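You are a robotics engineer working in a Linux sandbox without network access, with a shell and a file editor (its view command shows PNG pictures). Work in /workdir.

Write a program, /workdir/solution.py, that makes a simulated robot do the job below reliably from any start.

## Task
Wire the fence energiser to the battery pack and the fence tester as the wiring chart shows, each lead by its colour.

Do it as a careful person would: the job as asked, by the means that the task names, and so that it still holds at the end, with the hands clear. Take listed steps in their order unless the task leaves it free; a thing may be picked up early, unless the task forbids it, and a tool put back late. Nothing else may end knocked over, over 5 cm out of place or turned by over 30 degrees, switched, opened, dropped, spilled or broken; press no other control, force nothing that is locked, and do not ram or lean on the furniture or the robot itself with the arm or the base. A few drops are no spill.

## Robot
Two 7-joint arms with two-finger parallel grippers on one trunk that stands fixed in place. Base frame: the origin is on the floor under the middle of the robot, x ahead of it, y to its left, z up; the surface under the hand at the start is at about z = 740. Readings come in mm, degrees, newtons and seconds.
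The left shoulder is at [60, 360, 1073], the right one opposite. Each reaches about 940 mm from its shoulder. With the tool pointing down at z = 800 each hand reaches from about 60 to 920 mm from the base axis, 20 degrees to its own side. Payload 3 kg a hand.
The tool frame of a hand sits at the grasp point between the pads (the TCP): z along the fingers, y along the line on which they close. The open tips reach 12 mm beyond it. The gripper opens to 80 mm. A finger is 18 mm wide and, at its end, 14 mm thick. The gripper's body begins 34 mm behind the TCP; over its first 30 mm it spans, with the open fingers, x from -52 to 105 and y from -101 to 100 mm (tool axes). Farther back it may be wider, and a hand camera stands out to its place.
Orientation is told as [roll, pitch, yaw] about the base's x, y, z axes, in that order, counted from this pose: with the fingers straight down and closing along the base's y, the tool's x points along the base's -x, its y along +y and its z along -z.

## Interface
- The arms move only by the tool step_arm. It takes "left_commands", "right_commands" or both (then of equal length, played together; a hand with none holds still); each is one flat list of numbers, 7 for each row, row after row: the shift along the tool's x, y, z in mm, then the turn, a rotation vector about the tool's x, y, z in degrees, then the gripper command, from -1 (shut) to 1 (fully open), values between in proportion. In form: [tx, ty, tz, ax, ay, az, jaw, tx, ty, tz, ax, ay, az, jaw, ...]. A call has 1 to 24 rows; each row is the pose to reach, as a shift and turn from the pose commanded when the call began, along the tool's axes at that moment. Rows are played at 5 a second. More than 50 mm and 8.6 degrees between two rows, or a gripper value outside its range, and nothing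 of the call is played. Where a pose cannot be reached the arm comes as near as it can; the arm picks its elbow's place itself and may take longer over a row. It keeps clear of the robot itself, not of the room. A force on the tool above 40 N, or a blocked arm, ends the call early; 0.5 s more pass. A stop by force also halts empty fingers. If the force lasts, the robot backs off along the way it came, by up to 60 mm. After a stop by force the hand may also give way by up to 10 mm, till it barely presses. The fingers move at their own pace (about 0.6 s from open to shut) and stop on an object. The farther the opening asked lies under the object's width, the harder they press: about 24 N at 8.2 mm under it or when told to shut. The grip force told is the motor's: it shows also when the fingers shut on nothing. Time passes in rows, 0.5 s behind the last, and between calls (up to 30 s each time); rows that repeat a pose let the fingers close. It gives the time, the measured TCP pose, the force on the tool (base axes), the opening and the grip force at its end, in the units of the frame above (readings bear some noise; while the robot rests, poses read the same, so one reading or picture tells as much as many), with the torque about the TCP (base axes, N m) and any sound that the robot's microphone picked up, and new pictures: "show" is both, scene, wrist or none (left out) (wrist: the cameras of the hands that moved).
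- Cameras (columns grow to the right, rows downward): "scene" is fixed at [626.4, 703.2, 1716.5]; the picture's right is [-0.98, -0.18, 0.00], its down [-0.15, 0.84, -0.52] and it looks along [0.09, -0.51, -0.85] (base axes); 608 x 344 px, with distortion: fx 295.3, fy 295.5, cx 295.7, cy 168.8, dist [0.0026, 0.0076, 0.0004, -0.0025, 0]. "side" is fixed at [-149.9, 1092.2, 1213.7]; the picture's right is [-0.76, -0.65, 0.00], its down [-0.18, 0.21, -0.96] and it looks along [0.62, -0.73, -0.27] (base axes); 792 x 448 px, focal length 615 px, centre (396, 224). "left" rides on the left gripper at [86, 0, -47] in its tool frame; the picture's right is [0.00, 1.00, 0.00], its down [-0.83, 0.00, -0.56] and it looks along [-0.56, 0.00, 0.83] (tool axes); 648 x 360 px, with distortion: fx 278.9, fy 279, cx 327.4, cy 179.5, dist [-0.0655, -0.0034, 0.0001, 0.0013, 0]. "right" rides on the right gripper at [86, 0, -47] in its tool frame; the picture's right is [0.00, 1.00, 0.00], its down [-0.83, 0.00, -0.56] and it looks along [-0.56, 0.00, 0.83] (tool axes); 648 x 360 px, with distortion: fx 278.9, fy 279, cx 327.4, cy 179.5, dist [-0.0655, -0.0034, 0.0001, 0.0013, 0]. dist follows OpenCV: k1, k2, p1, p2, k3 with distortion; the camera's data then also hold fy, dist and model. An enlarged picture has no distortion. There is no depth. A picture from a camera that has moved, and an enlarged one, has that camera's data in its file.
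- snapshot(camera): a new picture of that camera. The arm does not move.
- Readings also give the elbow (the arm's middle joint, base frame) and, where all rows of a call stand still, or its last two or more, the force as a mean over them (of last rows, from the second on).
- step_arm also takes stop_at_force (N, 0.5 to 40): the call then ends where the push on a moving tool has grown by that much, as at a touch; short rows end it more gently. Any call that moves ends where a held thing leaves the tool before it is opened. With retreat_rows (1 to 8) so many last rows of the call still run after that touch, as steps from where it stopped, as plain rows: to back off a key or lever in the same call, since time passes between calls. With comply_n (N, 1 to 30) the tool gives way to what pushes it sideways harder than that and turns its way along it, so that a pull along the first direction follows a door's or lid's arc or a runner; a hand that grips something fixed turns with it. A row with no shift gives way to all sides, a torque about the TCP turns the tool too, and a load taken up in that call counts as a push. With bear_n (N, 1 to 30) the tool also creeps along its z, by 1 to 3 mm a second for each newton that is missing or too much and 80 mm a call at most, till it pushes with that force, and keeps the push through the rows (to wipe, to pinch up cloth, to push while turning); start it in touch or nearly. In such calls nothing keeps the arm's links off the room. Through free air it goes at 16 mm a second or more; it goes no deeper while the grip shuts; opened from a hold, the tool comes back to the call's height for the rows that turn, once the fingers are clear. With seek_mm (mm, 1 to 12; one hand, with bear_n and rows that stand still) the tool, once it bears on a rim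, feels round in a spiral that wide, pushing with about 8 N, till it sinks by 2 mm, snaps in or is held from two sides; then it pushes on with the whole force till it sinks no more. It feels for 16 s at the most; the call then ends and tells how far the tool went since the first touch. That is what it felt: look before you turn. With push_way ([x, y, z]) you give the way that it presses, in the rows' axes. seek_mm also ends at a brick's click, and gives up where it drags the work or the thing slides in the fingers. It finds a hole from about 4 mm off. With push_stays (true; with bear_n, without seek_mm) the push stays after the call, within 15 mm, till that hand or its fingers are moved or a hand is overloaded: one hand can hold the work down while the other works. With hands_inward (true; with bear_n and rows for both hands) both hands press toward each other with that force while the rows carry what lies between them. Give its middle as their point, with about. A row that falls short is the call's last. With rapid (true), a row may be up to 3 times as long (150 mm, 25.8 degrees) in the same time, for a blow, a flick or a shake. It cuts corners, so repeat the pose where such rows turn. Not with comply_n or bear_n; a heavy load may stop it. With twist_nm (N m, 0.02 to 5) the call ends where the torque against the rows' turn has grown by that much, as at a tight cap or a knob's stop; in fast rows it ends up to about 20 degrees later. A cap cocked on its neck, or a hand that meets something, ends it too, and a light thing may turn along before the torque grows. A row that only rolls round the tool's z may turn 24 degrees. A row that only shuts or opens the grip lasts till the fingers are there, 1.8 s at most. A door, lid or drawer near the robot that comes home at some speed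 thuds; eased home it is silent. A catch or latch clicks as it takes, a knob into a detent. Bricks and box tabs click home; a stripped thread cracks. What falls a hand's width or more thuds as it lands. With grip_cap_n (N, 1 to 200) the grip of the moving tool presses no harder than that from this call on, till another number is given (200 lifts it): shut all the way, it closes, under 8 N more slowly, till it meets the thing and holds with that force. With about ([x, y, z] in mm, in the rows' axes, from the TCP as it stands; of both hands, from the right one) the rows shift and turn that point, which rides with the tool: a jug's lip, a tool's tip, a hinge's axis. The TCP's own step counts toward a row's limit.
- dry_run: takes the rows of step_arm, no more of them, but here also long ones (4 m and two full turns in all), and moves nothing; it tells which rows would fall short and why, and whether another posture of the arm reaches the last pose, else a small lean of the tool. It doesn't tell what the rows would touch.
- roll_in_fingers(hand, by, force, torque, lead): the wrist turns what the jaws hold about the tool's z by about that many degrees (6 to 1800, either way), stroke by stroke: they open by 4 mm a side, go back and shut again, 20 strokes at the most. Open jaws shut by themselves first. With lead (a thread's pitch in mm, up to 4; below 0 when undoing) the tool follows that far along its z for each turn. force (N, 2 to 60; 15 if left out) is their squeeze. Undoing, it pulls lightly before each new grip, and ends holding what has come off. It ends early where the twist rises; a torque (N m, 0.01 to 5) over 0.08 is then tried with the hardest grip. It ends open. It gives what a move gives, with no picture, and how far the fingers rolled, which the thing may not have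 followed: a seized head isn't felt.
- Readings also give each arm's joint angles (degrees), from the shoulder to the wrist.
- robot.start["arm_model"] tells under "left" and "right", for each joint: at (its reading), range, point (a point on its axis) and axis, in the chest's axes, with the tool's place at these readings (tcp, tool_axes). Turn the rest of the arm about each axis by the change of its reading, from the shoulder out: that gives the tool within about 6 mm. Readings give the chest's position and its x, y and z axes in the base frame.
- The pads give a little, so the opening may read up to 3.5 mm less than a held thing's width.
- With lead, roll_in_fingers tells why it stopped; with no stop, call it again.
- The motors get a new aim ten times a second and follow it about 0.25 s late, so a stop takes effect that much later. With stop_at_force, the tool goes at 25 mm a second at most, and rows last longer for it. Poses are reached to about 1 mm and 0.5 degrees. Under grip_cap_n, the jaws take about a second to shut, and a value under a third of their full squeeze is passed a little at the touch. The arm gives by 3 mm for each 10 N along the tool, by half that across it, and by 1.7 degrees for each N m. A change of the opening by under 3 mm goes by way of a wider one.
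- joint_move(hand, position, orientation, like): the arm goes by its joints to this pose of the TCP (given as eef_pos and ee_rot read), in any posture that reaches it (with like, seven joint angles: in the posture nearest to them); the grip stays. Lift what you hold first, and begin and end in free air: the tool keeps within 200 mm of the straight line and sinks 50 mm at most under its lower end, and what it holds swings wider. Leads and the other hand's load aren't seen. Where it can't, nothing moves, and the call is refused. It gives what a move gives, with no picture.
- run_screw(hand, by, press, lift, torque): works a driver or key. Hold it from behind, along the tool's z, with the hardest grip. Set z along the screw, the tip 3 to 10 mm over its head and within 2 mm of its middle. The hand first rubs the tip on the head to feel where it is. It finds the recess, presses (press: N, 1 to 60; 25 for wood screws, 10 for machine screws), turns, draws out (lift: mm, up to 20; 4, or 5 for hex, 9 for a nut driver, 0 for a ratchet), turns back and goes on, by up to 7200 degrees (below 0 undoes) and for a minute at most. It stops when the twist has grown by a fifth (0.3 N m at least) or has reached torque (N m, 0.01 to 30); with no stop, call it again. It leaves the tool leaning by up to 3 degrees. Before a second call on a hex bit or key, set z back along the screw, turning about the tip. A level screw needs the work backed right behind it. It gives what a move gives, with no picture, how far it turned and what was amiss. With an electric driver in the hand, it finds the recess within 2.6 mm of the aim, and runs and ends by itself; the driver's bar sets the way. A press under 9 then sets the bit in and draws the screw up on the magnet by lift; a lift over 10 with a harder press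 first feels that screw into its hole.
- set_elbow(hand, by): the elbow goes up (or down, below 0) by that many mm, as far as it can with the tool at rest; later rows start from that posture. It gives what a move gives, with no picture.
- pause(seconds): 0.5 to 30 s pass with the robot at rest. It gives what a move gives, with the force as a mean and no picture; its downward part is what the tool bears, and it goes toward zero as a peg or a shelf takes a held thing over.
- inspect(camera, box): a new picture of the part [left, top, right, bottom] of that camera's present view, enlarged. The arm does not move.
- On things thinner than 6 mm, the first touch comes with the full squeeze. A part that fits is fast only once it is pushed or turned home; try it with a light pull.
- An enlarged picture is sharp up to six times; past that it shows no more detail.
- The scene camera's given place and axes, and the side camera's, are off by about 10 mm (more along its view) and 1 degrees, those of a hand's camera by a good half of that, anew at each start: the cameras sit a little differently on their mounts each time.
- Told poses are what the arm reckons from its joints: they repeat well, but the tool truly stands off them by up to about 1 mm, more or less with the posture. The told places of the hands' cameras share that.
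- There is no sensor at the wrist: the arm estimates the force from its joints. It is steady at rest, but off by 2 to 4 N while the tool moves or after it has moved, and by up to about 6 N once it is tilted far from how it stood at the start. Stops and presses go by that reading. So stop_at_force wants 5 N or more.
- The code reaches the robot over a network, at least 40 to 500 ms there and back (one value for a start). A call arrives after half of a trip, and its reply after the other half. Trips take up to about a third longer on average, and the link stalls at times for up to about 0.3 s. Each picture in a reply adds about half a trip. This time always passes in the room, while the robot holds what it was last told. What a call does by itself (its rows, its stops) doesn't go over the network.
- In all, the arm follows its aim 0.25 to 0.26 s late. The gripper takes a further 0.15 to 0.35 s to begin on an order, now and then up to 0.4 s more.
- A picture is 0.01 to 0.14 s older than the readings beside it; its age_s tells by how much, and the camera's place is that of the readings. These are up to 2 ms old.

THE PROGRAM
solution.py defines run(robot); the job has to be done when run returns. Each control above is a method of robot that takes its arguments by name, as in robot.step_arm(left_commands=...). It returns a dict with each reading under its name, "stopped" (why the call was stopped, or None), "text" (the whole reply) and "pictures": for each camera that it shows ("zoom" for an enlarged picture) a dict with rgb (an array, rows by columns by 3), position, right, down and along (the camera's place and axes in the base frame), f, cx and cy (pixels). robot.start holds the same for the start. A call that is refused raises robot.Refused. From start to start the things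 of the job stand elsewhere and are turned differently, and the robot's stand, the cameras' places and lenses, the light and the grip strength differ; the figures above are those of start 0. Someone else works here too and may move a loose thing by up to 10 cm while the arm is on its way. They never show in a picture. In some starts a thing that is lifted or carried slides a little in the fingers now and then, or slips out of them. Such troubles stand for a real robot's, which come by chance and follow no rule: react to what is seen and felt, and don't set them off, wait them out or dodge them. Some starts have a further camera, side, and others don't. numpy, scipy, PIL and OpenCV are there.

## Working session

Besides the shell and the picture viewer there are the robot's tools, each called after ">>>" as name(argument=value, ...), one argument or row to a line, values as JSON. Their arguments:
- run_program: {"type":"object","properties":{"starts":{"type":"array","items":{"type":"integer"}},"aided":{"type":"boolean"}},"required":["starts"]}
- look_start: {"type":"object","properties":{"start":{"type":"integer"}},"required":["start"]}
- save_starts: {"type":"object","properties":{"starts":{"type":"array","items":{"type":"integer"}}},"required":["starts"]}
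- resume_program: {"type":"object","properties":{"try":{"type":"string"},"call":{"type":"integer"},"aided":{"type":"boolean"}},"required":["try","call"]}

Start 0 reads:
time: 0.0
left_eef_pos: [606.6, 286.3, 1122.6]
left_ee_rot: [0.0, 0.0, -0.1]
left_contact_force: [0.0, 0.0, 0.0]
left_wrist_torque: [0.0, 0.0, 0.0]
left_width: 80.0
left_finger_force: 0.1
left_joint angles: [2.7, -1.3, 4.9, 112.4, 0.1, 68.9, 7.5]
left_elbow: [134.9, 349.0, 1391.0]
right_eef_pos: [650.5, -107.7, 1134.3]
right_ee_rot: [0.0, 0.0, 0.0]
right_contact_force: [0.0, 0.0, 0.0]
right_wrist_torque: [0.0, 0.0, 0.0]
right_width: 80.0
right_finger_force: 0.0
right_joint angles: [18.0, 15.1, 6.0, 89.3, -1.6, 75.6, 24.2]
right_elbow: [211.0, -301.9, 1356.9]
chest position: [0.0, 0.0, 1073.0]
chest axes: [[1.0, -0.0004, 0.0], [0.0004, 1.0, 0.0], [0.0, 0.0, 1.0]]
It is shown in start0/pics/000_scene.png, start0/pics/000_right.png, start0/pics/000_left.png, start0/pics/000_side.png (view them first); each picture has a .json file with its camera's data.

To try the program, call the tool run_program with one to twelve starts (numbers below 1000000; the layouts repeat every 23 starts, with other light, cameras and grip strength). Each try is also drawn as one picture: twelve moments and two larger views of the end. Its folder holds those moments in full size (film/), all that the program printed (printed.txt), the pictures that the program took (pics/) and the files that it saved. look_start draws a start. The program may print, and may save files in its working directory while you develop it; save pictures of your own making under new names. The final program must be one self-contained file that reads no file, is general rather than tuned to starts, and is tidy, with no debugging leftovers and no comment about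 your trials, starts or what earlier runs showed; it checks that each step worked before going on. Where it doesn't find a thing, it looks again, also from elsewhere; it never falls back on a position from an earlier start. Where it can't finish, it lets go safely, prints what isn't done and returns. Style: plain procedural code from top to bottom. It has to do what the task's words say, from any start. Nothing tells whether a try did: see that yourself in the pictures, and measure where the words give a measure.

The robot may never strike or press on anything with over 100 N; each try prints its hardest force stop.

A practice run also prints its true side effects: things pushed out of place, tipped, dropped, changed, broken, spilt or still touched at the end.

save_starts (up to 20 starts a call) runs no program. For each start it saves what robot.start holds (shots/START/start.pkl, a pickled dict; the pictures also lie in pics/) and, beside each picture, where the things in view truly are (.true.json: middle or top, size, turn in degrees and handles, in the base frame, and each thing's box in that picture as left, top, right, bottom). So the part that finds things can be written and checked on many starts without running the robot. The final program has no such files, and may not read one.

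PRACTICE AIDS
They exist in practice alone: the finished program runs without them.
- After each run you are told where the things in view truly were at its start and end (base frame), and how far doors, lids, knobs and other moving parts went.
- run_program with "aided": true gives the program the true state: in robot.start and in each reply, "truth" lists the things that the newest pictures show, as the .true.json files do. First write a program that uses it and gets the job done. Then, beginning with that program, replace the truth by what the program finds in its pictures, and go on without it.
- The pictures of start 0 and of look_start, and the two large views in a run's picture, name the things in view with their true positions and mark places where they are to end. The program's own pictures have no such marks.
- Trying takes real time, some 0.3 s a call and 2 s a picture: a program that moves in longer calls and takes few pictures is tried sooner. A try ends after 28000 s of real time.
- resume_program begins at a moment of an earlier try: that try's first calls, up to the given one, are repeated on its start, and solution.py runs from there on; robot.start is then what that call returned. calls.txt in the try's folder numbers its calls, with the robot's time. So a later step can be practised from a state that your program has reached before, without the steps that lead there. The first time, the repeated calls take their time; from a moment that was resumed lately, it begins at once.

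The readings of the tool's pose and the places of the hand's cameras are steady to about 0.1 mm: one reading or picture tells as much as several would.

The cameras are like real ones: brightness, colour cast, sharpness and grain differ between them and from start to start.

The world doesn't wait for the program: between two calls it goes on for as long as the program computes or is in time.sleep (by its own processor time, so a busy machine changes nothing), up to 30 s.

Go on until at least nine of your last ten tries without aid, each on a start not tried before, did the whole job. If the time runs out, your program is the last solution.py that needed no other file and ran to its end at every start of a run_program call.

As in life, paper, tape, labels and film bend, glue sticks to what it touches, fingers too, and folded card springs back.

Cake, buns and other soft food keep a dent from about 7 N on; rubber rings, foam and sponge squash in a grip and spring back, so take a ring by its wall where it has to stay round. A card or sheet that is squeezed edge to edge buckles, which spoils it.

```bash
cd /workdir; ls -laR . | head -50; cat start0/pics/*.json; nproc; free -g; python -V
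```

```text
.:
total 16
drwxr-xr-x  4 agent agent 4096 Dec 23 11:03 .
drwxr-xr-x 22 root  root  4096 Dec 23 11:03 ..
drwxr-xr-x  2 agent agent 4096 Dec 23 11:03 pics
drwxr-xr-x  3 agent agent 4096 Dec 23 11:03 start0

./pics:
total 8
drwxr-xr-x 2 agent agent 4096 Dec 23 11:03 .
drwxr-xr-x 4 agent agent 4096 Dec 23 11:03 ..

./start0:
total 12
drwxr-xr-x 3 agent agent 4096 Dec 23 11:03 .
drwxr-xr-x 4 agent agent 4096 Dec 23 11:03 ..
drwxr-xr-x 2 agent agent 4096 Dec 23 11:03 pics

./start0/pics:
total 1600
drwxr-xr-x 2 agent agent   4096 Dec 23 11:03 .
drwxr-xr-x 3 agent agent   4096 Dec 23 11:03 ..
-rw-r--r-- 1 agent agent    272 Jan  1  1970 000_left.json
-rw-r--r-- 1 agent agent 366227 Jan  1  1970 000_left.png
-rw-r--r-- 1 agent agent    275 Jan  1  1970 000_right.json
-rw-r--r-- 1 agent agent 352091 Jan  1  1970 000_right.png
-rw-r--r-- 1 agent agent    272 Jan  1  1970 000_scene.json
-rw-r--r-- 1 agent agent 325276 Jan  1  1970 000_scene.png
-rw-r--r-- 1 agent agent    198 Jan  1  1970 000_side.json
-rw-r--r-- 1 agent agent 562590 Jan  1  1970 000_side.png
{"position": [520.6, 286.0, 1169.8], "right": [0.0011, 1.0, -0.0002], "down": [0.8265, -0.0008, 0.563], "along": [0.563, -0.0008, -0.8265], "f": 278.9, "cx": 327.4, "cy": 179.5, "fy": 279.0, "dist": [-0.0655, -0.0034, 0.0001, 0.0013, 0], "model": "radial", "age_s": 0.027}{"position": [565.0, -108.2, 1181.4], "right": [0.0008, 1.0, -0.0003], "down": [0.8258, -0.0005, 0.5641], "along": [0.5641, -0.0007, -0.8258], "f": 278.9, "cx": 327.4, "cy": 179.5, "fy": 279.0, "dist": [-0.0655, -0.0034, 0.0001, 0.0013, 0], "model": "radial", "age_s": 0.033}{"position": [626.4, 703.2, 1716.5], "right": [-0.984, -0.178, 0.0], "down": [-0.1521, 0.8408, -0.5195], "along": [0.0925, -0.5112, -0.8545], "f": 295.3, "cx": 295.7, "cy": 168.8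, "fy": 295.5, "dist": [0.0026, 0.0076, 0.0004, -0.0025, 0], "model": "radial", "age_s": 0.06}{"position": [-149.9, 1092.2, 1213.7], "right": [-0.7623, -0.6472, 0.0], "down": [-0.177, 0.2084, -0.9619], "along": [0.6226, -0.7332, -0.2734], "f": 615.4, "cx": 396.0, "cy": 224.0, "age_s": 0.074}2
               total        used        free      shared  buff/cache   available
Mem:               3           0           3           0           0           3
Swap:              0           0           0
Python 3.13.15
```

View /workdir/start0/pics/000_scene.png

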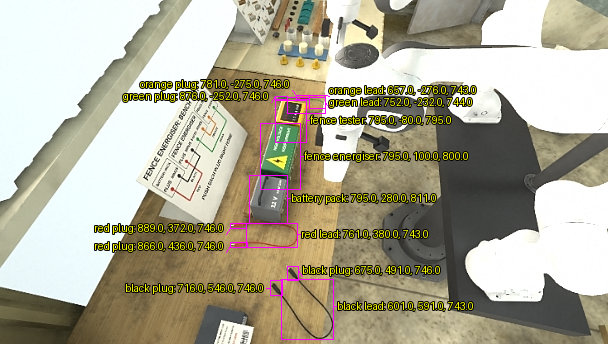

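View /workdir/start0/pics/000_right.png

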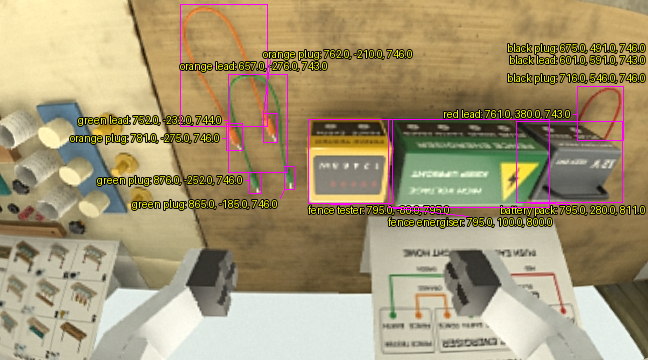

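View /workdir/start0/pics/000_left.png

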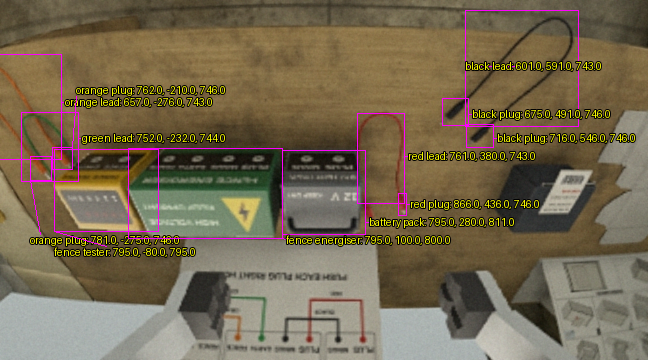

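View /workdir/start0/pics/000_side.png

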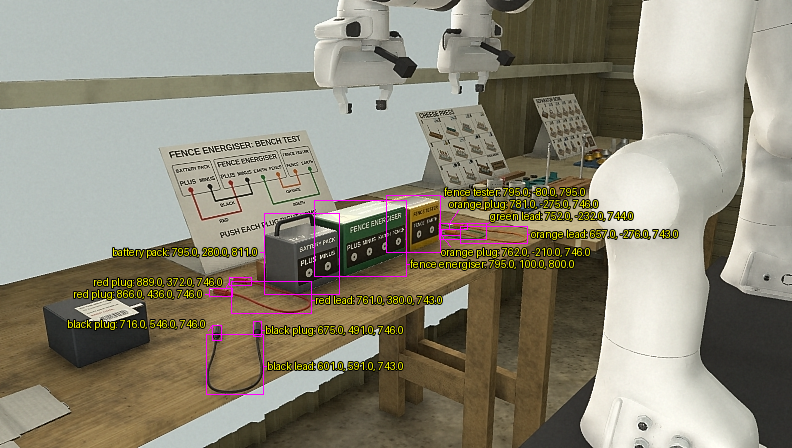

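>>> save_starts(
  starts=[0,1,2,3,4,5,6,7,8,9,10,11,12,13,14,15,16,17,18,19],
)

```text
shots/0: start.pkl, pics/000_scene.true.json, pics/000_right.true.json, pics/000_left.true.json, pics/000_side.true.json
shots/1: start.pkl, pics/000_scene.true.json, pics/000_right.true.json, pics/000_left.true.json, pics/000_side.true.json
shots/2: start.pkl, pics/000_scene.true.json, pics/000_right.true.json, pics/000_left.true.json, pics/000_side.true.json
shots/3: start.pkl, pics/000_scene.true.json, pics/000_right.true.json, pics/000_left.true.json, pics/000_side.true.json
shots/4: start.pkl, pics/000_scene.true.json, pics/000_right.true.json, pics/000_left.true.json, pics/000_side.true.json
shots/5: start.pkl, pics/000_scene.true.json, pics/000_right.true.json, pics/000_left.true.json, pics/000_side.true.json
shots/6: start.pkl, pics/000_scene.true.json, pics/000_right.true.json, pics/000_left.true.json, pics/000_side.true.json
shots/7: start.pkl, pics/000_scene.true.json, pics/000_right.true.json, pics/000_left.true.json, pics/000_side.true.json
shots/8: start.pkl, pics/000_scene.true.json, pics/000_right.true.json, pics/000_left.true.json, pics/000_side.true.json
shots/9: start.pkl, pics/000_scene.true.json, pics/000_right.true.json, pics/000_left.true.json, pics/000_side.true.json
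shots/10: start.pkl, pics/000_scene.true.json, pics/000_right.true.json, pics/000_left.true.json, pics/000_side.true.json
shots/11: start.pkl, pics/000_scene.true.json, pics/000_right.true.json, pics/000_left.true.json, pics/000_side.true.json
shots/12: start.pkl, pics/000_scene.true.json, pics/000_right.true.json, pics/000_left.true.json, pics/000_side.true.json
shots/13: start.pkl, pics/000_scene.true.json, pics/000_right.true.json, pics/000_left.true.json, pics/000_side.true.json
shots/14: start.pkl, pics/000_scene.true.json, pics/000_right.true.json, pics/000_left.true.json, pics/000_side.true.json
shots/15: start.pkl, pics/000_scene.true.json, pics/000_right.true.json, pics/000_left.true.json, pics/000_side.true.json
shots/16: start.pkl, pics/000_scene.true.json, pics/000_right.true.json, pics/000_left.true.json, pics/000_side.true.json
shots/17: start.pkl, pics/000_scene.true.json, pics/000_right.true.json, pics/000_left.true.json, pics/000_side.true.json
shots/18: start.pkl, pics/000_scene.true.json, pics/000_right.true.json, pics/000_left.true.json, pics/000_side.true.json
shots/19: start.pkl, pics/000_scene.true.json, pics/000_right.true.json, pics/000_left.true.json, pics/000_side.true.json
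```

>>> save_starts(
  starts=[20,21,22,23,24,25,46],
)

```text
shots/20: start.pkl, pics/000_scene.true.json, pics/000_right.true.json, pics/000_left.true.json, pics/000_side.true.json
shots/21: start.pkl, pics/000_scene.true.json, pics/000_right.true.json, pics/000_left.true.json, pics/000_side.true.json
shots/22: start.pkl, pics/000_scene.true.json, pics/000_right.true.json, pics/000_left.true.json, pics/000_side.true.json
shots/23: start.pkl, pics/000_scene.true.json, pics/000_right.true.json, pics/000_left.true.json, pics/000_side.true.json
shots/24: start.pkl, pics/000_scene.true.json, pics/000_right.true.json, pics/000_left.true.json, pics/000_side.true.json
shots/25: start.pkl, pics/000_scene.true.json, pics/000_right.true.json, pics/000_left.true.json, pics/000_side.true.json
shots/46: start.pkl, pics/000_scene.true.json, pics/000_right.true.json, pics/000_left.true.json, pics/000_side.true.json
```

```bash
cd /workdir; ls shots/0 shots/0/pics; cat shots/0/pics/000_scene.true.json; echo; python -c "
import pickle
d=pickle.load(open('shots/0/start.pkl','rb'))
for k,v in d.items():
    if k=='pictures':
        for c,p in v.items():
            print(c,{a:(b if a!='rgb' else b.shape) for a,b in p.items()})
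    else: print(k,repr(v))
"; pip list 2>/dev/null
```

```text
shots/0:
pics
start.pkl

shots/0/pics:
000_left.json
000_left.png
000_left.true.json
000_right.json
000_right.png
000_right.true.json
000_scene.json
000_scene.png
000_scene.true.json
000_side.json
000_side.png
000_side.true.json
{"time_s": 0.0, "things": [{"name": "red lead", "centre": [761.0, 380.0, 743.0], "corners": [[693.0, 352.0, 742.0], [865.0, 364.0, 746.0], [842.0, 428.0, 746.0], [690.0, 400.0, 742.0]], "top_z": 746.0, "box": [246, 223, 297, 247]}, {"name": "red plug", "centre": [866.0, 436.0, 746.0], "size": [13.0, 13.0, 54.0], "yaw": -70.0, "tilt": 90, "foot_top_z": [740.0, 753.0], "box": [230, 242, 247, 247]}, {"name": "red plug", "centre": [889.0, 372.0, 746.0], "size": [13.0, 13.0, 54.0], "yaw": -70.0, "tilt": 90, "foot_top_z": [740.0, 753.0], "box": [230, 223, 246, 228]}, {"name": "black lead", "centre": [601.0, 591.0, 743.0], "corners": [[655.0, 507.0, 746.0], [696.0, 561.0, 746.0], [561.0, 652.0, 742.0], [531.0, 608.0, 742.0]], "top_z": 746.0, "box": [281, 279, 333, 339]}, {"name": "black plug", "centre": [716.0, 546.0, 746.0], "size": [13.0, 13.0, 54.0], "yaw": -127.0, "tilt": 90, "foot_top_z": [740.0, 753.0], "box": [270, 280, 282, 295]}, {"name": "black plug", "centre": [675.0, 491.0, 746.0], "size": [13.0, 13.0, 54.0], "yaw": -127.0, "tilt": 90, "foot_top_z": [740.0, 753.0], "box": [287, 266, 298, 280]}, {"name": "green lead", "centre": [752.0, -232.0, 744.0], "corners": [[687.0, -263.0, 744.0], [851.0, -256.0, 746.0], [840.0, -189.0, 746.0], [682.0, -211.0, 745.0]], "top_z": 746.0, "box": [287, 97, 325, 113]}, {"name": "green plug", "centre": [865.0, -185.0, 746.0], "size": [13.0, 13.0, 54.0], "yaw": -81.0, "tilt": 90, "foot_top_z": [740.0, 753.0]}, {"name": "green plug", "centre": [876.0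, -252.0, 746.0], "size": [13.0, 13.0, 54.0], "yaw": -81.0, "tilt": 90, "foot_top_z": [740.0, 753.0], "box": [275, 96, 287, 99]}, {"name": "orange lead", "centre": [657.0, -276.0, 743.0], "corners": [[602.0, -321.0, 742.0], [757.0, -282.0, 746.0], [738.0, -217.0, 746.0], [584.0, -272.0, 742.0]], "top_z": 746.0, "box": [309, 95, 325, 108]}, {"name": "orange plug", "centre": [762.0, -210.0, 746.0], "size": [13.0, 13.0, 54.0], "yaw": -74.0, "tilt": 90, "foot_top_z": [740.0, 753.0]}, {"name": "orange plug", "centre": [781.0, -275.0, 746.0], "size": [13.0, 13.0, 54.0], "yaw": -74.0, "tilt": 90, "foot_top_z": [740.0, 753.0], "box": [296, 95, 309, 99]}, {"name": "fence tester", "centre": [795.0, -80.0, 795.0], "size": [120.0, 100.0, 110.0], "yaw": -90.0, "tilt": 0, "foot_top_z": [740.0, 850.0], "box": [275, 100, 306, 142]}, {"name": "battery pack", "centre": [795.0, 280.0, 811.0], "size": [120.0, 100.0, 143.0], "yaw": -90.0, "tilt": 0, "foot_top_z": [740.0, 883.0], "box": [249, 175, 287, 223]}, {"name": "fence energiser", "centre": [795.0, 100.0, 800.0], "size": [210.0, 100.0, 120.0], "yaw": -90.0, "tilt": 0, "foot_top_z": [740.0, 860.0], "box": [260, 123, 300, 189]}]}
stopped None
text 'time: 0.0\nleft_eef_pos: [606.6, 286.3, 1122.6]\nleft_ee_rot: [0.0, 0.0, -0.1]\nleft_contact_force: [0.0, 0.0, 0.0]\nleft_wrist_torque: [0.0, 0.0, 0.0]\nleft_width: 80.0\nleft_finger_force: 0.1\nleft_joint angles: [2.7, -1.3, 4.9, 112.4, 0.1, 68.9, 7.5]\nleft_elbow: [134.9, 349.0, 1391.0]\nright_eef_pos: [650.5, -107.7, 1134.3]\nright_ee_rot: [0.0, 0.0, 0.0]\nright_contact_force: [0.0, 0.0, 0.0]\nright_wrist_torque: [0.0, 0.0, 0.0]\nright_width: 80.0\nright_finger_force: 0.0\nright_joint angles: [18.0, 15.1, 6.0, 89.3, -1.6, 75.6, 24.2]\nright_elbow: [211.0, -301.9, 1356.9]\nchest position: [0.0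, 0.0, 1073.0]\nchest axes: [[1.0, -0.0004, 0.0], [0.0004, 1.0, 0.0], [0.0, 0.0, 1.0]]'
time 0.0
left_eef_pos [606.6, 286.3, 1122.6]
left_ee_rot [0.0, 0.0, -0.1]
left_contact_force [0.0, 0.0, 0.0]
left_wrist_torque [0.0, 0.0, 0.0]
left_width 80.0
left_finger_force 0.1
left_joint angles [2.7, -1.3, 4.9, 112.4, 0.1, 68.9, 7.5]
left_elbow [134.9, 349.0, 1391.0]
right_eef_pos [650.5, -107.7, 1134.3]
right_ee_rot [0.0, 0.0, 0.0]
right_contact_force [0.0, 0.0, 0.0]
right_wrist_torque [0.0, 0.0, 0.0]
right_width 80.0
right_finger_force 0.0
right_joint angles [18.0, 15.1, 6.0, 89.3, -1.6, 75.6, 24.2]
right_elbow [211.0, -301.9, 1356.9]
chest position [0.0, 0.0, 1073.0]
chest axes [[1.0, -0.0004, 0.0], [0.0004, 1.0, 0.0], [0.0, 0.0, 1.0]]
scene {'position': array([ 626.4,  703.2, 1716.5]), 'right': array([-0.984, -0.178,  0.   ]), 'down': array([-0.1521,  0.8408, -0.5195]), 'along': array([ 0.0925, -0.5112, -0.8545]), 'f': 295.3, 'cx': 295.7, 'cy': 168.8, 'fy': 295.5, 'dist': array([ 0.0026,  0.0076,  0.0004, -0.0025,  0.    ]), 'model': 'radial', 'age_s': 0.06, 'rgb': (344, 608, 3)}
right {'position': array([ 565. , -108.2, 1181.4]), 'right': array([ 8.e-04,  1.e+00, -3.e-04]), 'down': array([ 8.258e-01, -5.000e-04,  5.641e-01]), 'along': array([ 5.641e-01, -7.000e-04, -8.258e-01]), 'f': 278.9, 'cx': 327.4, 'cy': 179.5, 'fy': 279.0, 'dist': array([-0.0655, -0.0034,  0.0001,  0.0013,  0.    ]), 'model': 'radial', 'age_s': 0.033, 'rgb': (360, 648, 3)}
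left {'position': array([ 520.6,  286. , 1169.8]), 'right': array([ 1.1e-03,  1.0e+00, -2.0e-04]), 'down': array([ 8.265e-01, -8.000e-04,  5.630e-01]), 'along': array([ 5.630e-01, -8.000e-04, -8.265e-01]), 'f': 278.9, 'cx': 327.4, 'cy': 179.5, 'fy': 279.0, 'dist': array([-0.0655, -0.0034,  0.0001,  0.0013,  0.    ]), 'model': 'radial', 'age_s': 0.027, 'rgb': (360, 648, 3)}
side {'position': array([-149.9, 1092.2, 1213.7]), 'right': array([-0.7623, -0.6472,  0.    ]), 'down': array([-0.177 ,  0.2084, -0.9619]), 'along': array([ 0.6226, -0.7332, -0.2734]), 'f': 615.4, 'cx': 396.0, 'cy': 224.0, 'age_s': 0.074, 'rgb': (448, 792, 3)}
arm_model {'left': {'at': [2.67, -1.29, 4.94, 112.36, 0.13, 68.93, 7.53], 'range': [[-164.0, 164.0], [-99.0, 99.0], [-164.0, 164.0], [6.0, 174.0], [-164.0, 164.0], [-33.0, 179.0], [-209.0, 119.0]], 'point': [[60.0, 360.0, 0.0], [60.0, 360.0, 0.0], [52.9, 360.3, 315.9], [134.7, 349.4, 317.8], [519.2, 298.1, 256.6], [519.2, 298.1, 256.6], [606.5, 286.5, 149.6]], 'axis': [[0.0, 0.0, -1.0], [0.0466, 0.9989, 0.0], [0.0224, -0.001, -0.9997], [0.1325, 0.9912, 0.0019], [-0.9249, 0.1229, 0.3597], [0.1317, 0.9913, -0.0002], [0.0001, 0.0001, 1.0]], 'slides': [False, False, False, False, False, False, False], 'tcp': [606.4, 286.5, 49.6], 'tool_axes': [[-1.0, 0.0006, 0.0001], [0.0006, 1.0, -0.0001], [-0.0001, -0.0001, -1.0]]}, 'right': {'at': [17.96, 15.14, 6.01, 89.31, -1.64, 75.6, 24.19], 'range': [[-164.0, 164.0], [-99.0, 99.0], [-164.0, 164.0], [6.0, 174.0], [-164.0, 164.0], [-33.0, 179.0], [-209.0, 119.0]], 'point': [[60.0, -360.0, 0.0], [60.0, -360.0, 0.0], [138.5, -334.6, 305.0], [211.2, -301.9, 283.6], [570.2, -143.4, 268.3], [570.2, -143.4, 268.3], [650.6, -107.4, 161.3]], 'axis': [[0.0, 0.0, 1.0], [-0.3083, 0.9513, 0.0], [0.2484, 0.0805, 0.9653], [-0.4028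, 0.9149, 0.0274], [0.8839, 0.3966, -0.248], [-0.4095, 0.9123, -0.0004], [0.0008, -0.0001, -1.0]], 'slides': [False, False, False, False, False, False, False], 'tcp': [650.6, -107.4, 61.3], 'tool_axes': [[-1.0, 0.0004, -0.0008], [0.0004, 1.0, -0.0001], [0.0008, -0.0001, -1.0]]}}
```

```bash
cd /workdir; cat > summ.py <<'E'
import pickle,json,glob,os
for s in list(range(26))+[46]:
    d=pickle.load(open(f'shots/{s}/start.pkl','rb'))
    th={}
    for f in sorted(glob.glob(f'shots/{s}/pics/*.true.json')):
        for t in json.load(open(f))['things']:
            th[(t['name'],tuple(t['centre']))]=t
    print('==',s,list(d['pictures']),d['left_eef_pos'],d['right_eef_pos'],d['pictures']['scene']['position'],d['chest position'],d['chest axes'][0])
    print('   ',' | '.join(f"{t['name']} {[int(x) for x in t['centre']]} {t.get('yaw')}" for k,t in sorted(th.items()) if 'plug' not in k[0] and 'lead' not in k[0]))
    print('   ',' | '.join(f"{t['name'][:-5]} {[int(x) for x in t['centre']]} {t.get('yaw')}" for k,t in sorted(th.items()) if 'plug' in k[0]))
E
python summ.py; python -c "
import cv2,scipy,numpy,PIL;print(cv2.__version__,scipy.__version__,numpy.__version__,PIL.__version__)
import matplotlib"
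```

```text
== 0 ['scene', 'right', 'left', 'side'] [606.6, 286.3, 1122.6] [650.5, -107.7, 1134.3] [ 626.4  703.2 1716.5] [0.0, 0.0, 1073.0] [1.0, -0.0004, 0.0]
    battery pack [795, 280, 811] -90.0 | fence energiser [795, 100, 800] -90.0 | fence tester [795, -80, 795] -90.0
    black [675, 491, 746] -127.0 | black [716, 546, 746] -127.0 | green [865, -185, 746] -81.0 | green [876, -252, 746] -81.0 | orange [762, -210, 746] -74.0 | orange [781, -275, 746] -74.0 | red [866, 436, 746] -70.0 | red [889, 372, 746] -70.0
== 1 ['scene', 'right', 'left', 'side'] [490.5, 338.8, 1106.1] [595.3, -173.1, 1062.6] [ 563.9  740.9 1697.3] [-0.0, 0.0, 1072.8] [1.0, -0.0004, 0.0]
    battery pack [795, 330, 811] -90.0 | fence tester [795, -30, 795] -90.0 | follower [755, -450, 760] -90.0
    black [818, 539, 746] -123.0 | black [856, 596, 746] -123.0 | green [686, -84, 746] -100.0 | green [697, -18, 746] -100.0 | orange [696, -238, 746] -94.0 | orange [701, -171, 746] -94.0 | red [762, 488, 746] -87.0 | red [765, 420, 746] -87.0
== 2 ['scene', 'right', 'left', 'side'] [582.8, 375.4, 1135.0] [610.8, -184.2, 1057.3] [ 602.6  473.1 1841.9] [0.1, 0.1, 1072.9] [1.0, 0.0, 0.0]
    battery pack [791, 287, 811] -87.0 | fence energiser [795, 100, 800] -90.0 | fence tester [781, -86, 795] -88.0
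    black [866, 592, 746] -73.0 | black [886, 527, 746] -73.0 | green [705, -263, 747] -92.0 | green [708, -196, 746] -92.0 | orange [787, -204, 746] -66.0 | orange [815, -266, 746] -66.0 | red [832, 448, 746] -71.0 | red [853, 384, 746] -71.0
== 3 ['scene', 'right', 'left', 'side'] [577.6, 308.2, 1116.4] [636.6, -150.8, 1097.0] [ 663.4  862.4 1562.5] [-0.2, -0.2, 1073.1] [1.0, -0.0004, 0.0]
    battery pack [795, 280, 811] -90.0 | fence energiser [795, 100, 800] -90.0 | fence tester [795, -80, 795] -90.0
    black [684, 485, 746] -112.0 | black [710, 547, 746] -112.0 | green [650, -126, 746] -127.0 | green [691, -72, 746] -127.0 | orange [728, -277, 746] -67.0 | orange [754, -340, 746] -67.0 | red [739, 439, 746] -73.0 | red [759, 374, 746] -73.0
== 4 ['scene', 'right', 'left', 'side'] [526.6, 366.3, 1079.4] [526.0, -95.5, 1080.0] [ 328.7 -700.6 1217.5] [0.0, -0.0, 1072.9] [1.0, 0.0, 0.0]
    battery pack [777, 285, 811] -84.0 | fence energiser [795, 100, 800] -90.0 | fence tester [795, -80, 795] -90.0
    black [854, 426, 747] -102.0 | black [868, 491, 747] -100.0 | green [917, -188, 746] -101.0 | green [918, -257, 746] -98.0 | orange [824, -268, 746] -110.0 | orange [852, -208, 746] -109.0 | red [887, 371, 746] -127.0 | red [925, 428, 746] -126.0
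== 5 ['scene', 'right', 'left', 'side'] [508.5, 278.6, 1073.6] [570.8, -145.7, 1137.1] [ 111.2 1078.7 1587.2] [-0.0, -0.1, 1072.9] [1.0, 0.0, 0.0]
    battery pack [793, 282, 811] -91.0 | fence energiser [795, 100, 800] -90.0 | fence tester [795, -80, 795] -90.0
    black [749, 497, 746] -101.0 | black [762, 564, 746] -101.0 | green [685, -189, 746] -55.0 | green [714, -244, 747] -60.0 | orange [798, -268, 746] -80.0 | orange [810, -335, 746] -79.0 | red [908, 473, 746] -84.0 | red [915, 406, 746] -84.0
== 6 ['scene', 'right', 'left', 'side'] [471.7, 331.1, 1079.5] [559.0, -148.6, 1099.8] [ 427.6  582.3 1700.2] [-0.0, -0.0, 1073.1] [1.0, 0.0, 0.0]
    battery pack [780, 281, 811] -91.0 | fence tester [795, -80, 795] -90.0
    black [775, 425, 747] -90.0 | black [775, 493, 746] -90.0 | green [894, -267, 746] -102.0 | green [908, -201, 746] -102.0 | orange [737, -293, 746] -81.0 | orange [748, -360, 746] -81.0 | red [892, 472, 746] -75.0 | red [909, 406, 746] -75.0
== 7 ['scene', 'right', 'left', 'side'] [462.1, 257.2, 1137.2] [532.6, -101.2, 1032.2] [ 263.2  969.5 1086.4] [0.2, 0.1, 1073.0] [1.0, -0.0004, 0.0]
    fence energiser [795, 100, 800] -90.0 | fence tester [776, -86, 795] -94.0
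    black [816, 416, 746] -94.0 | black [821, 484, 746] -94.0 | green [769, -243, 746] -99.0 | green [779, -175, 746] -99.0 | orange [916, -284, 746] -74.0 | orange [934, -349, 746] -74.0 | red [708, 385, 746] -99.0 | red [719, 452, 746] -99.0
== 8 ['scene', 'right', 'left', 'side'] [467.8, 260.3, 1063.9] [540.1, -98.4, 1090.8] [ 366.5  998.5 1242. ] [-0.1, 0.1, 1072.9] [1.0, 0.0, 0.0]
    battery pack [775, 288, 811] -88.0 | fence energiser [788, 104, 800] -88.0 | fence tester [790, -79, 795] -90.0
    black [894, 562, 746] -65.0 | black [923, 500, 746] -65.0 | green [847, -230, 746] -126.0 | green [887, -175, 746] -126.0 | orange [711, -203, 746] -78.0 | orange [725, -270, 746] -78.0 | red [746, 448, 746] -82.0 | red [755, 381, 746] -82.0
== 9 ['scene', 'right', 'left', 'side'] [504.9, 252.1, 1056.5] [614.0, -171.8, 1123.7] [ -17.   754.5 2334.1] [0.1, -0.1, 1073.0] [1.0, -0.0004, 0.0]
    battery pack [795, 280, 811] -90.0 | fence energiser [795, 100, 800] -90.0 | fence tester [795, -80, 795] -90.0
    black [856, 503, 746] -80.0 | black [868, 436, 746] -81.0 | green [892, -163, 746] -76.0 | green [908, -229, 746] -76.0 | orange [791, -290, 746] -54.0 | orange [831, -345, 746] -54.0 | red [751, 448, 747] -81.0 | red [757, 381, 746] -84.0
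== 10 ['scene', 'right', 'left', 'side'] [324.1, 686.4, 1040.4] [679.1, -140.3, 1054.7] [  76.  -658.  1278.1] [-0.0, -0.0, 1072.8] [1.0, 0.0, 0.0]
    fence energiser [795, 100, 800] -90.0 | fence tester [795, -80, 795] -90.0
    black [694, 481, 746] -77.0 | black [710, 415, 746] -77.0 | green [748, -170, 746] -85.0 | green [754, -238, 746] -85.0 | orange [846, -256, 746] -53.0 | orange [888, -310, 746] -53.0 | red [855, 397, 746] -116.0 | red [884, 458, 746] -116.0
== 11 ['scene', 'right', 'left', 'side'] [556.2, 347.6, 1074.7] [551.3, -196.3, 1095.1] [ 146.4 -617.6 1234. ] [-0.0, 0.1, 1073.1] [1.0, -0.0004, 0.0]
    battery pack [795, 280, 811] -90.0 | fence energiser [795, 100, 800] -90.0 | fence tester [795, -80, 795] -90.0
    black [689, 480, 746] -115.0 | black [718, 541, 746] -115.0 | green [750, -249, 746] -91.0 | green [751, -181, 746] -91.0 | orange [839, -269, 746] -80.0 | orange [851, -336, 746] -80.0 | red [882, 461, 746] -73.0 | red [901, 395, 746] -73.0
== 12 ['scene', 'right', 'left', 'side'] [498.2, 293.7, 1125.8] [515.7, -108.3, 1087.4] [ -16.4  562.  1328.6] [0.1, 0.1, 1072.9] [1.0, -0.0004, 0.0]
    battery pack [795, 280, 811] -90.0 | fence tester [777, -85, 795] -95.0
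    black [812, 472, 746] -79.0 | black [844, 402, 746] -81.0 | green [680, -132, 746] -59.0 | green [715, -190, 746] -59.0 | orange [879, -271, 746] -108.0 | orange [900, -207, 746] -108.0 | red [754, 366, 746] -91.0 | red [756, 435, 746] -93.0
== 13 ['scene', 'right', 'left', 'side'] [547.9, 333.2, 1062.5] [512.2, -108.0, 1138.5] [ 129.7 -612.8 1111. ] [0.0, -0.1, 1072.9] [1.0, 0.0, 0.0]
    battery pack [795, 280, 811] -90.0 | fence energiser [795, 100, 800] -90.0 | fence tester [775, -84, 795] -90.0
    black [829, 513, 746] -95.0 | black [835, 580, 746] -95.0 | green [720, -189, 747] -86.0 | green [724, -257, 746] -86.0 | orange [828, -245, 746] -101.0 | orange [841, -178, 746] -101.0 | red [843, 371, 746] -92.0 | red [845, 439, 746] -92.0
== 14 ['scene', 'right', 'left', 'side'] [507.8, 446.9, 1054.1] [433.7, -551.8, 1075.4] [ 615.1  753.8 1846.1] [-0.2, 0.0, 1073.1] [1.0, 0.0, 0.0]
    battery pack [761, 383, 811] -88.0 | cheese mould [745, -584, 768] -90.0 | fence energiser [784, 201, 800] -91.0 | goat cheese [755, -490, 771] -90.0
    black [787, 571, 746] -102.0 | black [801, 637, 746] -101.0 | green [688, -134, 746] -91.0 | green [690, -67, 746] -91.0 | orange [847, -172, 746] -114.0 | orange [874, -110, 746] -114.0 | red [861, 500, 746] -105.0 | red [878, 566, 746] -105.0
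== 15 ['scene', 'right', 'left', 'side'] [577.4, 354.7, 1132.7] [615.2, -181.5, 1122.2] [ 209.3  885.1 1403. ] [0.1, 0.0, 1073.1] [1.0, -0.0004, 0.0]
    battery pack [795, 330, 811] -90.0 | fence energiser [795, 150, 800] -90.0 | fence tester [795, -30, 795] -90.0
    black [723, 580, 746] -112.0 | black [748, 643, 746] -112.0 | green [669, -75, 746] -60.0 | green [703, -133, 746] -60.0 | orange [847, -266, 746] -123.0 | orange [884, -209, 746] -123.0 | red [885, 529, 746] -81.0 | red [895, 462, 746] -81.0
== 16 ['scene', 'right', 'left', 'side'] [506.9, 334.4, 1073.7] [627.9, -196.5, 1135.9] [ 111.6 -605.1 1227.2] [-0.2, 0.0, 1073.1] [1.0, -0.0004, 0.0]
    battery pack [795, 280, 811] -90.0 | fence tester [795, -80, 795] -90.0
    black [740, 595, 746] -71.0 | black [761, 531, 746] -71.0 | green [879, -178, 746] -63.0 | green [910, -239, 746] -63.0 | orange [804, -314, 746] -101.0 | orange [817, -247, 746] -101.0 | red [878, 397, 746] -116.0 | red [908, 458, 746] -116.0
== 17 ['scene', 'right', 'left', 'side'] [502.5, 287.4, 1040.7] [510.9, -152.5, 1125.3] [ 279.6 -629.  1301.4] [-0.1, -0.0, 1072.9] [1.0, -0.0004, 0.0]
    battery pack [795, 280, 811] -90.0 | fence energiser [795, 100, 800] -90.0 | fence tester [795, -80, 795] -90.0
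    black [719, 511, 746] -99.0 | black [730, 578, 746] -99.0 | green [785, -248, 746] -104.0 | green [801, -182, 746] -104.0 | orange [687, -215, 746] -97.0 | orange [695, -148, 746] -97.0 | red [691, 284, 746] -100.0 | red [702, 350, 746] -100.0
== 18 ['scene', 'right', 'left', 'side'] [462.4, 276.8, 1108.2] [656.0, -233.7, 1109.0] [ 341.9 -793.  1130.2] [0.1, -0.2, 1073.1] [1.0, -0.0004, 0.0]
    fence tester [795, -80, 795] -90.0
    black [665, 478, 746] -65.0 | black [693, 417, 746] -65.0 | green [740, -232, 746] -93.0 | green [744, -165, 746] -93.0 | orange [798, -366, 746] -93.0 | orange [802, -298, 746] -93.0 | red [922, 330, 746] -110.0 | red [939, 394, 746] -105.0
== 19 ['scene', 'right', 'left', 'side'] [585.1, 301.5, 1045.2] [617.8, -139.8, 1135.9] [ 713.6  842.4 1601.7] [-0.0, -0.1, 1073.2] [1.0, -0.0004, 0.0]
    battery pack [789, 287, 811] -89.0 | fence energiser [795, 100, 800] -90.0 | fence tester [795, -80, 795] -90.0
    black [763, 534, 746] -123.0 | black [800, 591, 746] -123.0 | green [671, -239, 746] -111.0 | green [695, -177, 746] -111.0 | orange [820, -275, 746] -106.0 | orange [838, -209, 746] -106.0 | red [659, 426, 746] -60.0 | red [692, 368, 746] -60.0
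== 20 ['scene', 'right', 'left', 'side'] [612.0, 314.5, 1069.9] [578.8, -216.4, 1132.0] [  76.4 -607.7 1241.1] [0.1, 0.1, 1072.9] [1.0, -0.0004, 0.0]
    battery pack [795, 280, 811] -90.0 | fence energiser [795, 100, 800] -90.0 | fence tester [773, -89, 795] -92.0
    black [859, 484, 746] -111.0 | black [884, 548, 746] -111.0 | green [886, -272, 746] -123.0 | green [923, -215, 746] -123.0 | orange [693, -354, 746] -111.0 | orange [717, -291, 746] -111.0 | red [816, 432, 746] -87.0 | red [820, 364, 746] -87.0
== 21 ['scene', 'right', 'left', 'side'] [590.3, 285.8, 1081.4] [639.2, -226.1, 1119.7] [ 601.8  388.5 1901.4] [-0.0, -0.0, 1073.1] [1.0, -0.0004, 0.0]
    battery pack [780, 282, 811] -91.0 | fence energiser [795, 100, 800] -90.0 | fence tester [786, -87, 795] -93.0
    black [875, 511, 746] -129.0 | black [917, 564, 746] -129.0 | green [923, -172, 746] -86.0 | green [928, -239, 746] -86.0 | orange [932, -347, 746] -91.0 | orange [932, -279, 746] -91.0 | red [735, 453, 746] -83.0 | red [743, 385, 746] -83.0
== 22 ['scene', 'right', 'left', 'side'] [538.5, 287.9, 1073.9] [564.1, -117.5, 1116.0] [  19.9  577.8 1428.4] [-0.0, -0.2, 1073.0] [1.0, 0.0, 0.0]
    battery pack [781, 282, 811] -89.0 | fence energiser [795, 100, 800] -90.0 | fence tester [772, -88, 795] -93.0
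    black [855, 478, 746] -94.0 | black [859, 546, 746] -94.0 | green [817, -183, 746] -80.0 | green [829, -249, 746] -80.0 | orange [788, -291, 746] -74.0 | orange [807, -356, 746] -74.0 | red [920, 388, 746] -89.0 | red [921, 320, 746] -89.0
== 23 ['scene', 'right', 'left', 'side'] [518.0, 271.2, 1031.2] [528.1, -151.7, 1042.4] [ 461.3 -782.1 1088.9] [0.1, -0.0, 1073.0] [1.0, -0.0004, 0.0]
    battery pack [795, 280, 811] -90.0 | fence energiser [795, 100, 800] -90.0 | fence tester [795, -80, 795] -90.0
    black [675, 491, 746] -127.0 | black [716, 546, 746] -127.0 | green [865, -185, 746] -81.0 | green [876, -252, 746] -81.0 | orange [762, -210, 746] -74.0 | orange [781, -275, 746] -74.0 | red [866, 436, 746] -70.0 | red [889, 372, 746] -70.0
== 24 ['scene', 'right', 'left', 'side'] [585.0, 354.7, 1117.3] [627.6, -118.6, 1039.5] [ 689.9  385.7 2225.8] [0.1, -0.2, 1073.0] [1.0, 0.0, 0.0]
    battery pack [795, 330, 811] -90.0 | fence energiser [795, 150, 800] -90.0 | fence tester [795, -30, 795] -90.0
    black [818, 540, 746] -123.0 | black [855, 596, 746] -123.0 | green [686, -84, 746] -100.0 | green [697, -18, 746] -100.0 | orange [696, -238, 746] -94.0 | orange [701, -171, 746] -94.0 | red [761, 489, 746] -87.0 | red [764, 421, 746] -87.0
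== 25 ['scene', 'right', 'left', 'side'] [446.4, 294.5, 1134.9] [546.5, -161.6, 1076.2] [ 534.4  190.7 1887.8] [0.0, -0.2, 1073.0] [1.0, -0.0004, 0.0]
    fence tester [781, -86, 795] -88.0
    black [866, 591, 746] -73.0 | black [886, 526, 746] -73.0 | green [705, -264, 747] -92.0 | green [708, -196, 746] -92.0 | orange [787, -205, 746] -66.0 | orange [815, -267, 746] -66.0 | red [832, 448, 746] -71.0 | red [853, 383, 746] -71.0
== 46 ['scene', 'right', 'left', 'side'] [580.1, 290.2, 1066.1] [625.6, -159.3, 1113.9] [ 224.3 -611.2 1311.9] [0.1, -0.0, 1073.0] [1.0, -0.0004, 0.0]
    battery pack [795, 280, 811] -90.0 | fence energiser [795, 100, 800] -90.0 | fence tester [795, -80, 795] -90.0
    black [675, 491, 746] -127.0 | black [716, 546, 746] -127.0 | green [865, -185, 746] -81.0 | green [876, -252, 746] -81.0 | orange [762, -210, 746] -74.0 | orange [781, -275, 746] -74.0 | red [866, 436, 746] -70.0 | red [889, 372, 746] -70.0
4.12.0 1.16.1 2.3.5 12.3.0Traceback (most recent call last):
  File "<string>", line 3, in <module>
    import matplotlib
ModuleNotFoundError: No module named 'matplotlib'
```

```bash
cd /workdir; mkdir -p v; cat > mont.py <<'E'
import cv2,numpy as np,sys,os
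def mont(files,cols,out,scale=1.0,labels=None):
    ims=[]
    for i,f in enumerate(files):
        im=cv2.imread(f) if isinstance(f,str) else f
        if im is None: continue
        if scale!=1: im=cv2.resize(im,None,fx=scale,fy=scale,interpolation=cv2.INTER_AREA if scale<1 else cv2.INTER_CUBIC)
        im=im.copy()
        l=labels[i] if labels else (f if isinstance(f,str) else str(i))
        cv2.putText(im,str(l)[-40:],(3,14),0,0.45,(0,0,0),3);cv2.putText(im,str(l)[-40:],(3,14),0,0.45,(0,255,255),1)
        ims.append(im)
    h=max(i.shape[0] for i in ims);w=max(i.shape[1] for i in ims)
    rows=(len(ims)+cols-1)//cols
    M=np.zeros((rows*h,cols*w,3),np.uint8)
    for k,im in enumerate(ims):
        M[k//cols*h:k//cols*h+im.shape[0],k%cols*w:k%cols*w+im.shape[1]]=im
    cv2.imwrite(out,M)
if __name__=='__main__':
    mont(sys.argv[4:],int(sys.argv[2]),sys.argv[1],float(sys.argv[3]))
E
python mont.py v/a.png 3 1 $(for i in 0 1 2 3 4 5 6 7 8 9 10 11; do echo shots/$i/pics/000_scene.png; done); python mont.py v/b.png 3 1 $(for i in 12 13 14 15 16 17 18 19 20 21 22 23; do echo shots/$i/pics/000_scene.png; done); python mont.py v/c.png 2 1 $(for i in 1 2 3 4 5 6; do echo shots/$i/pics/000_side.png; done)
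```

```text
(no output)
```

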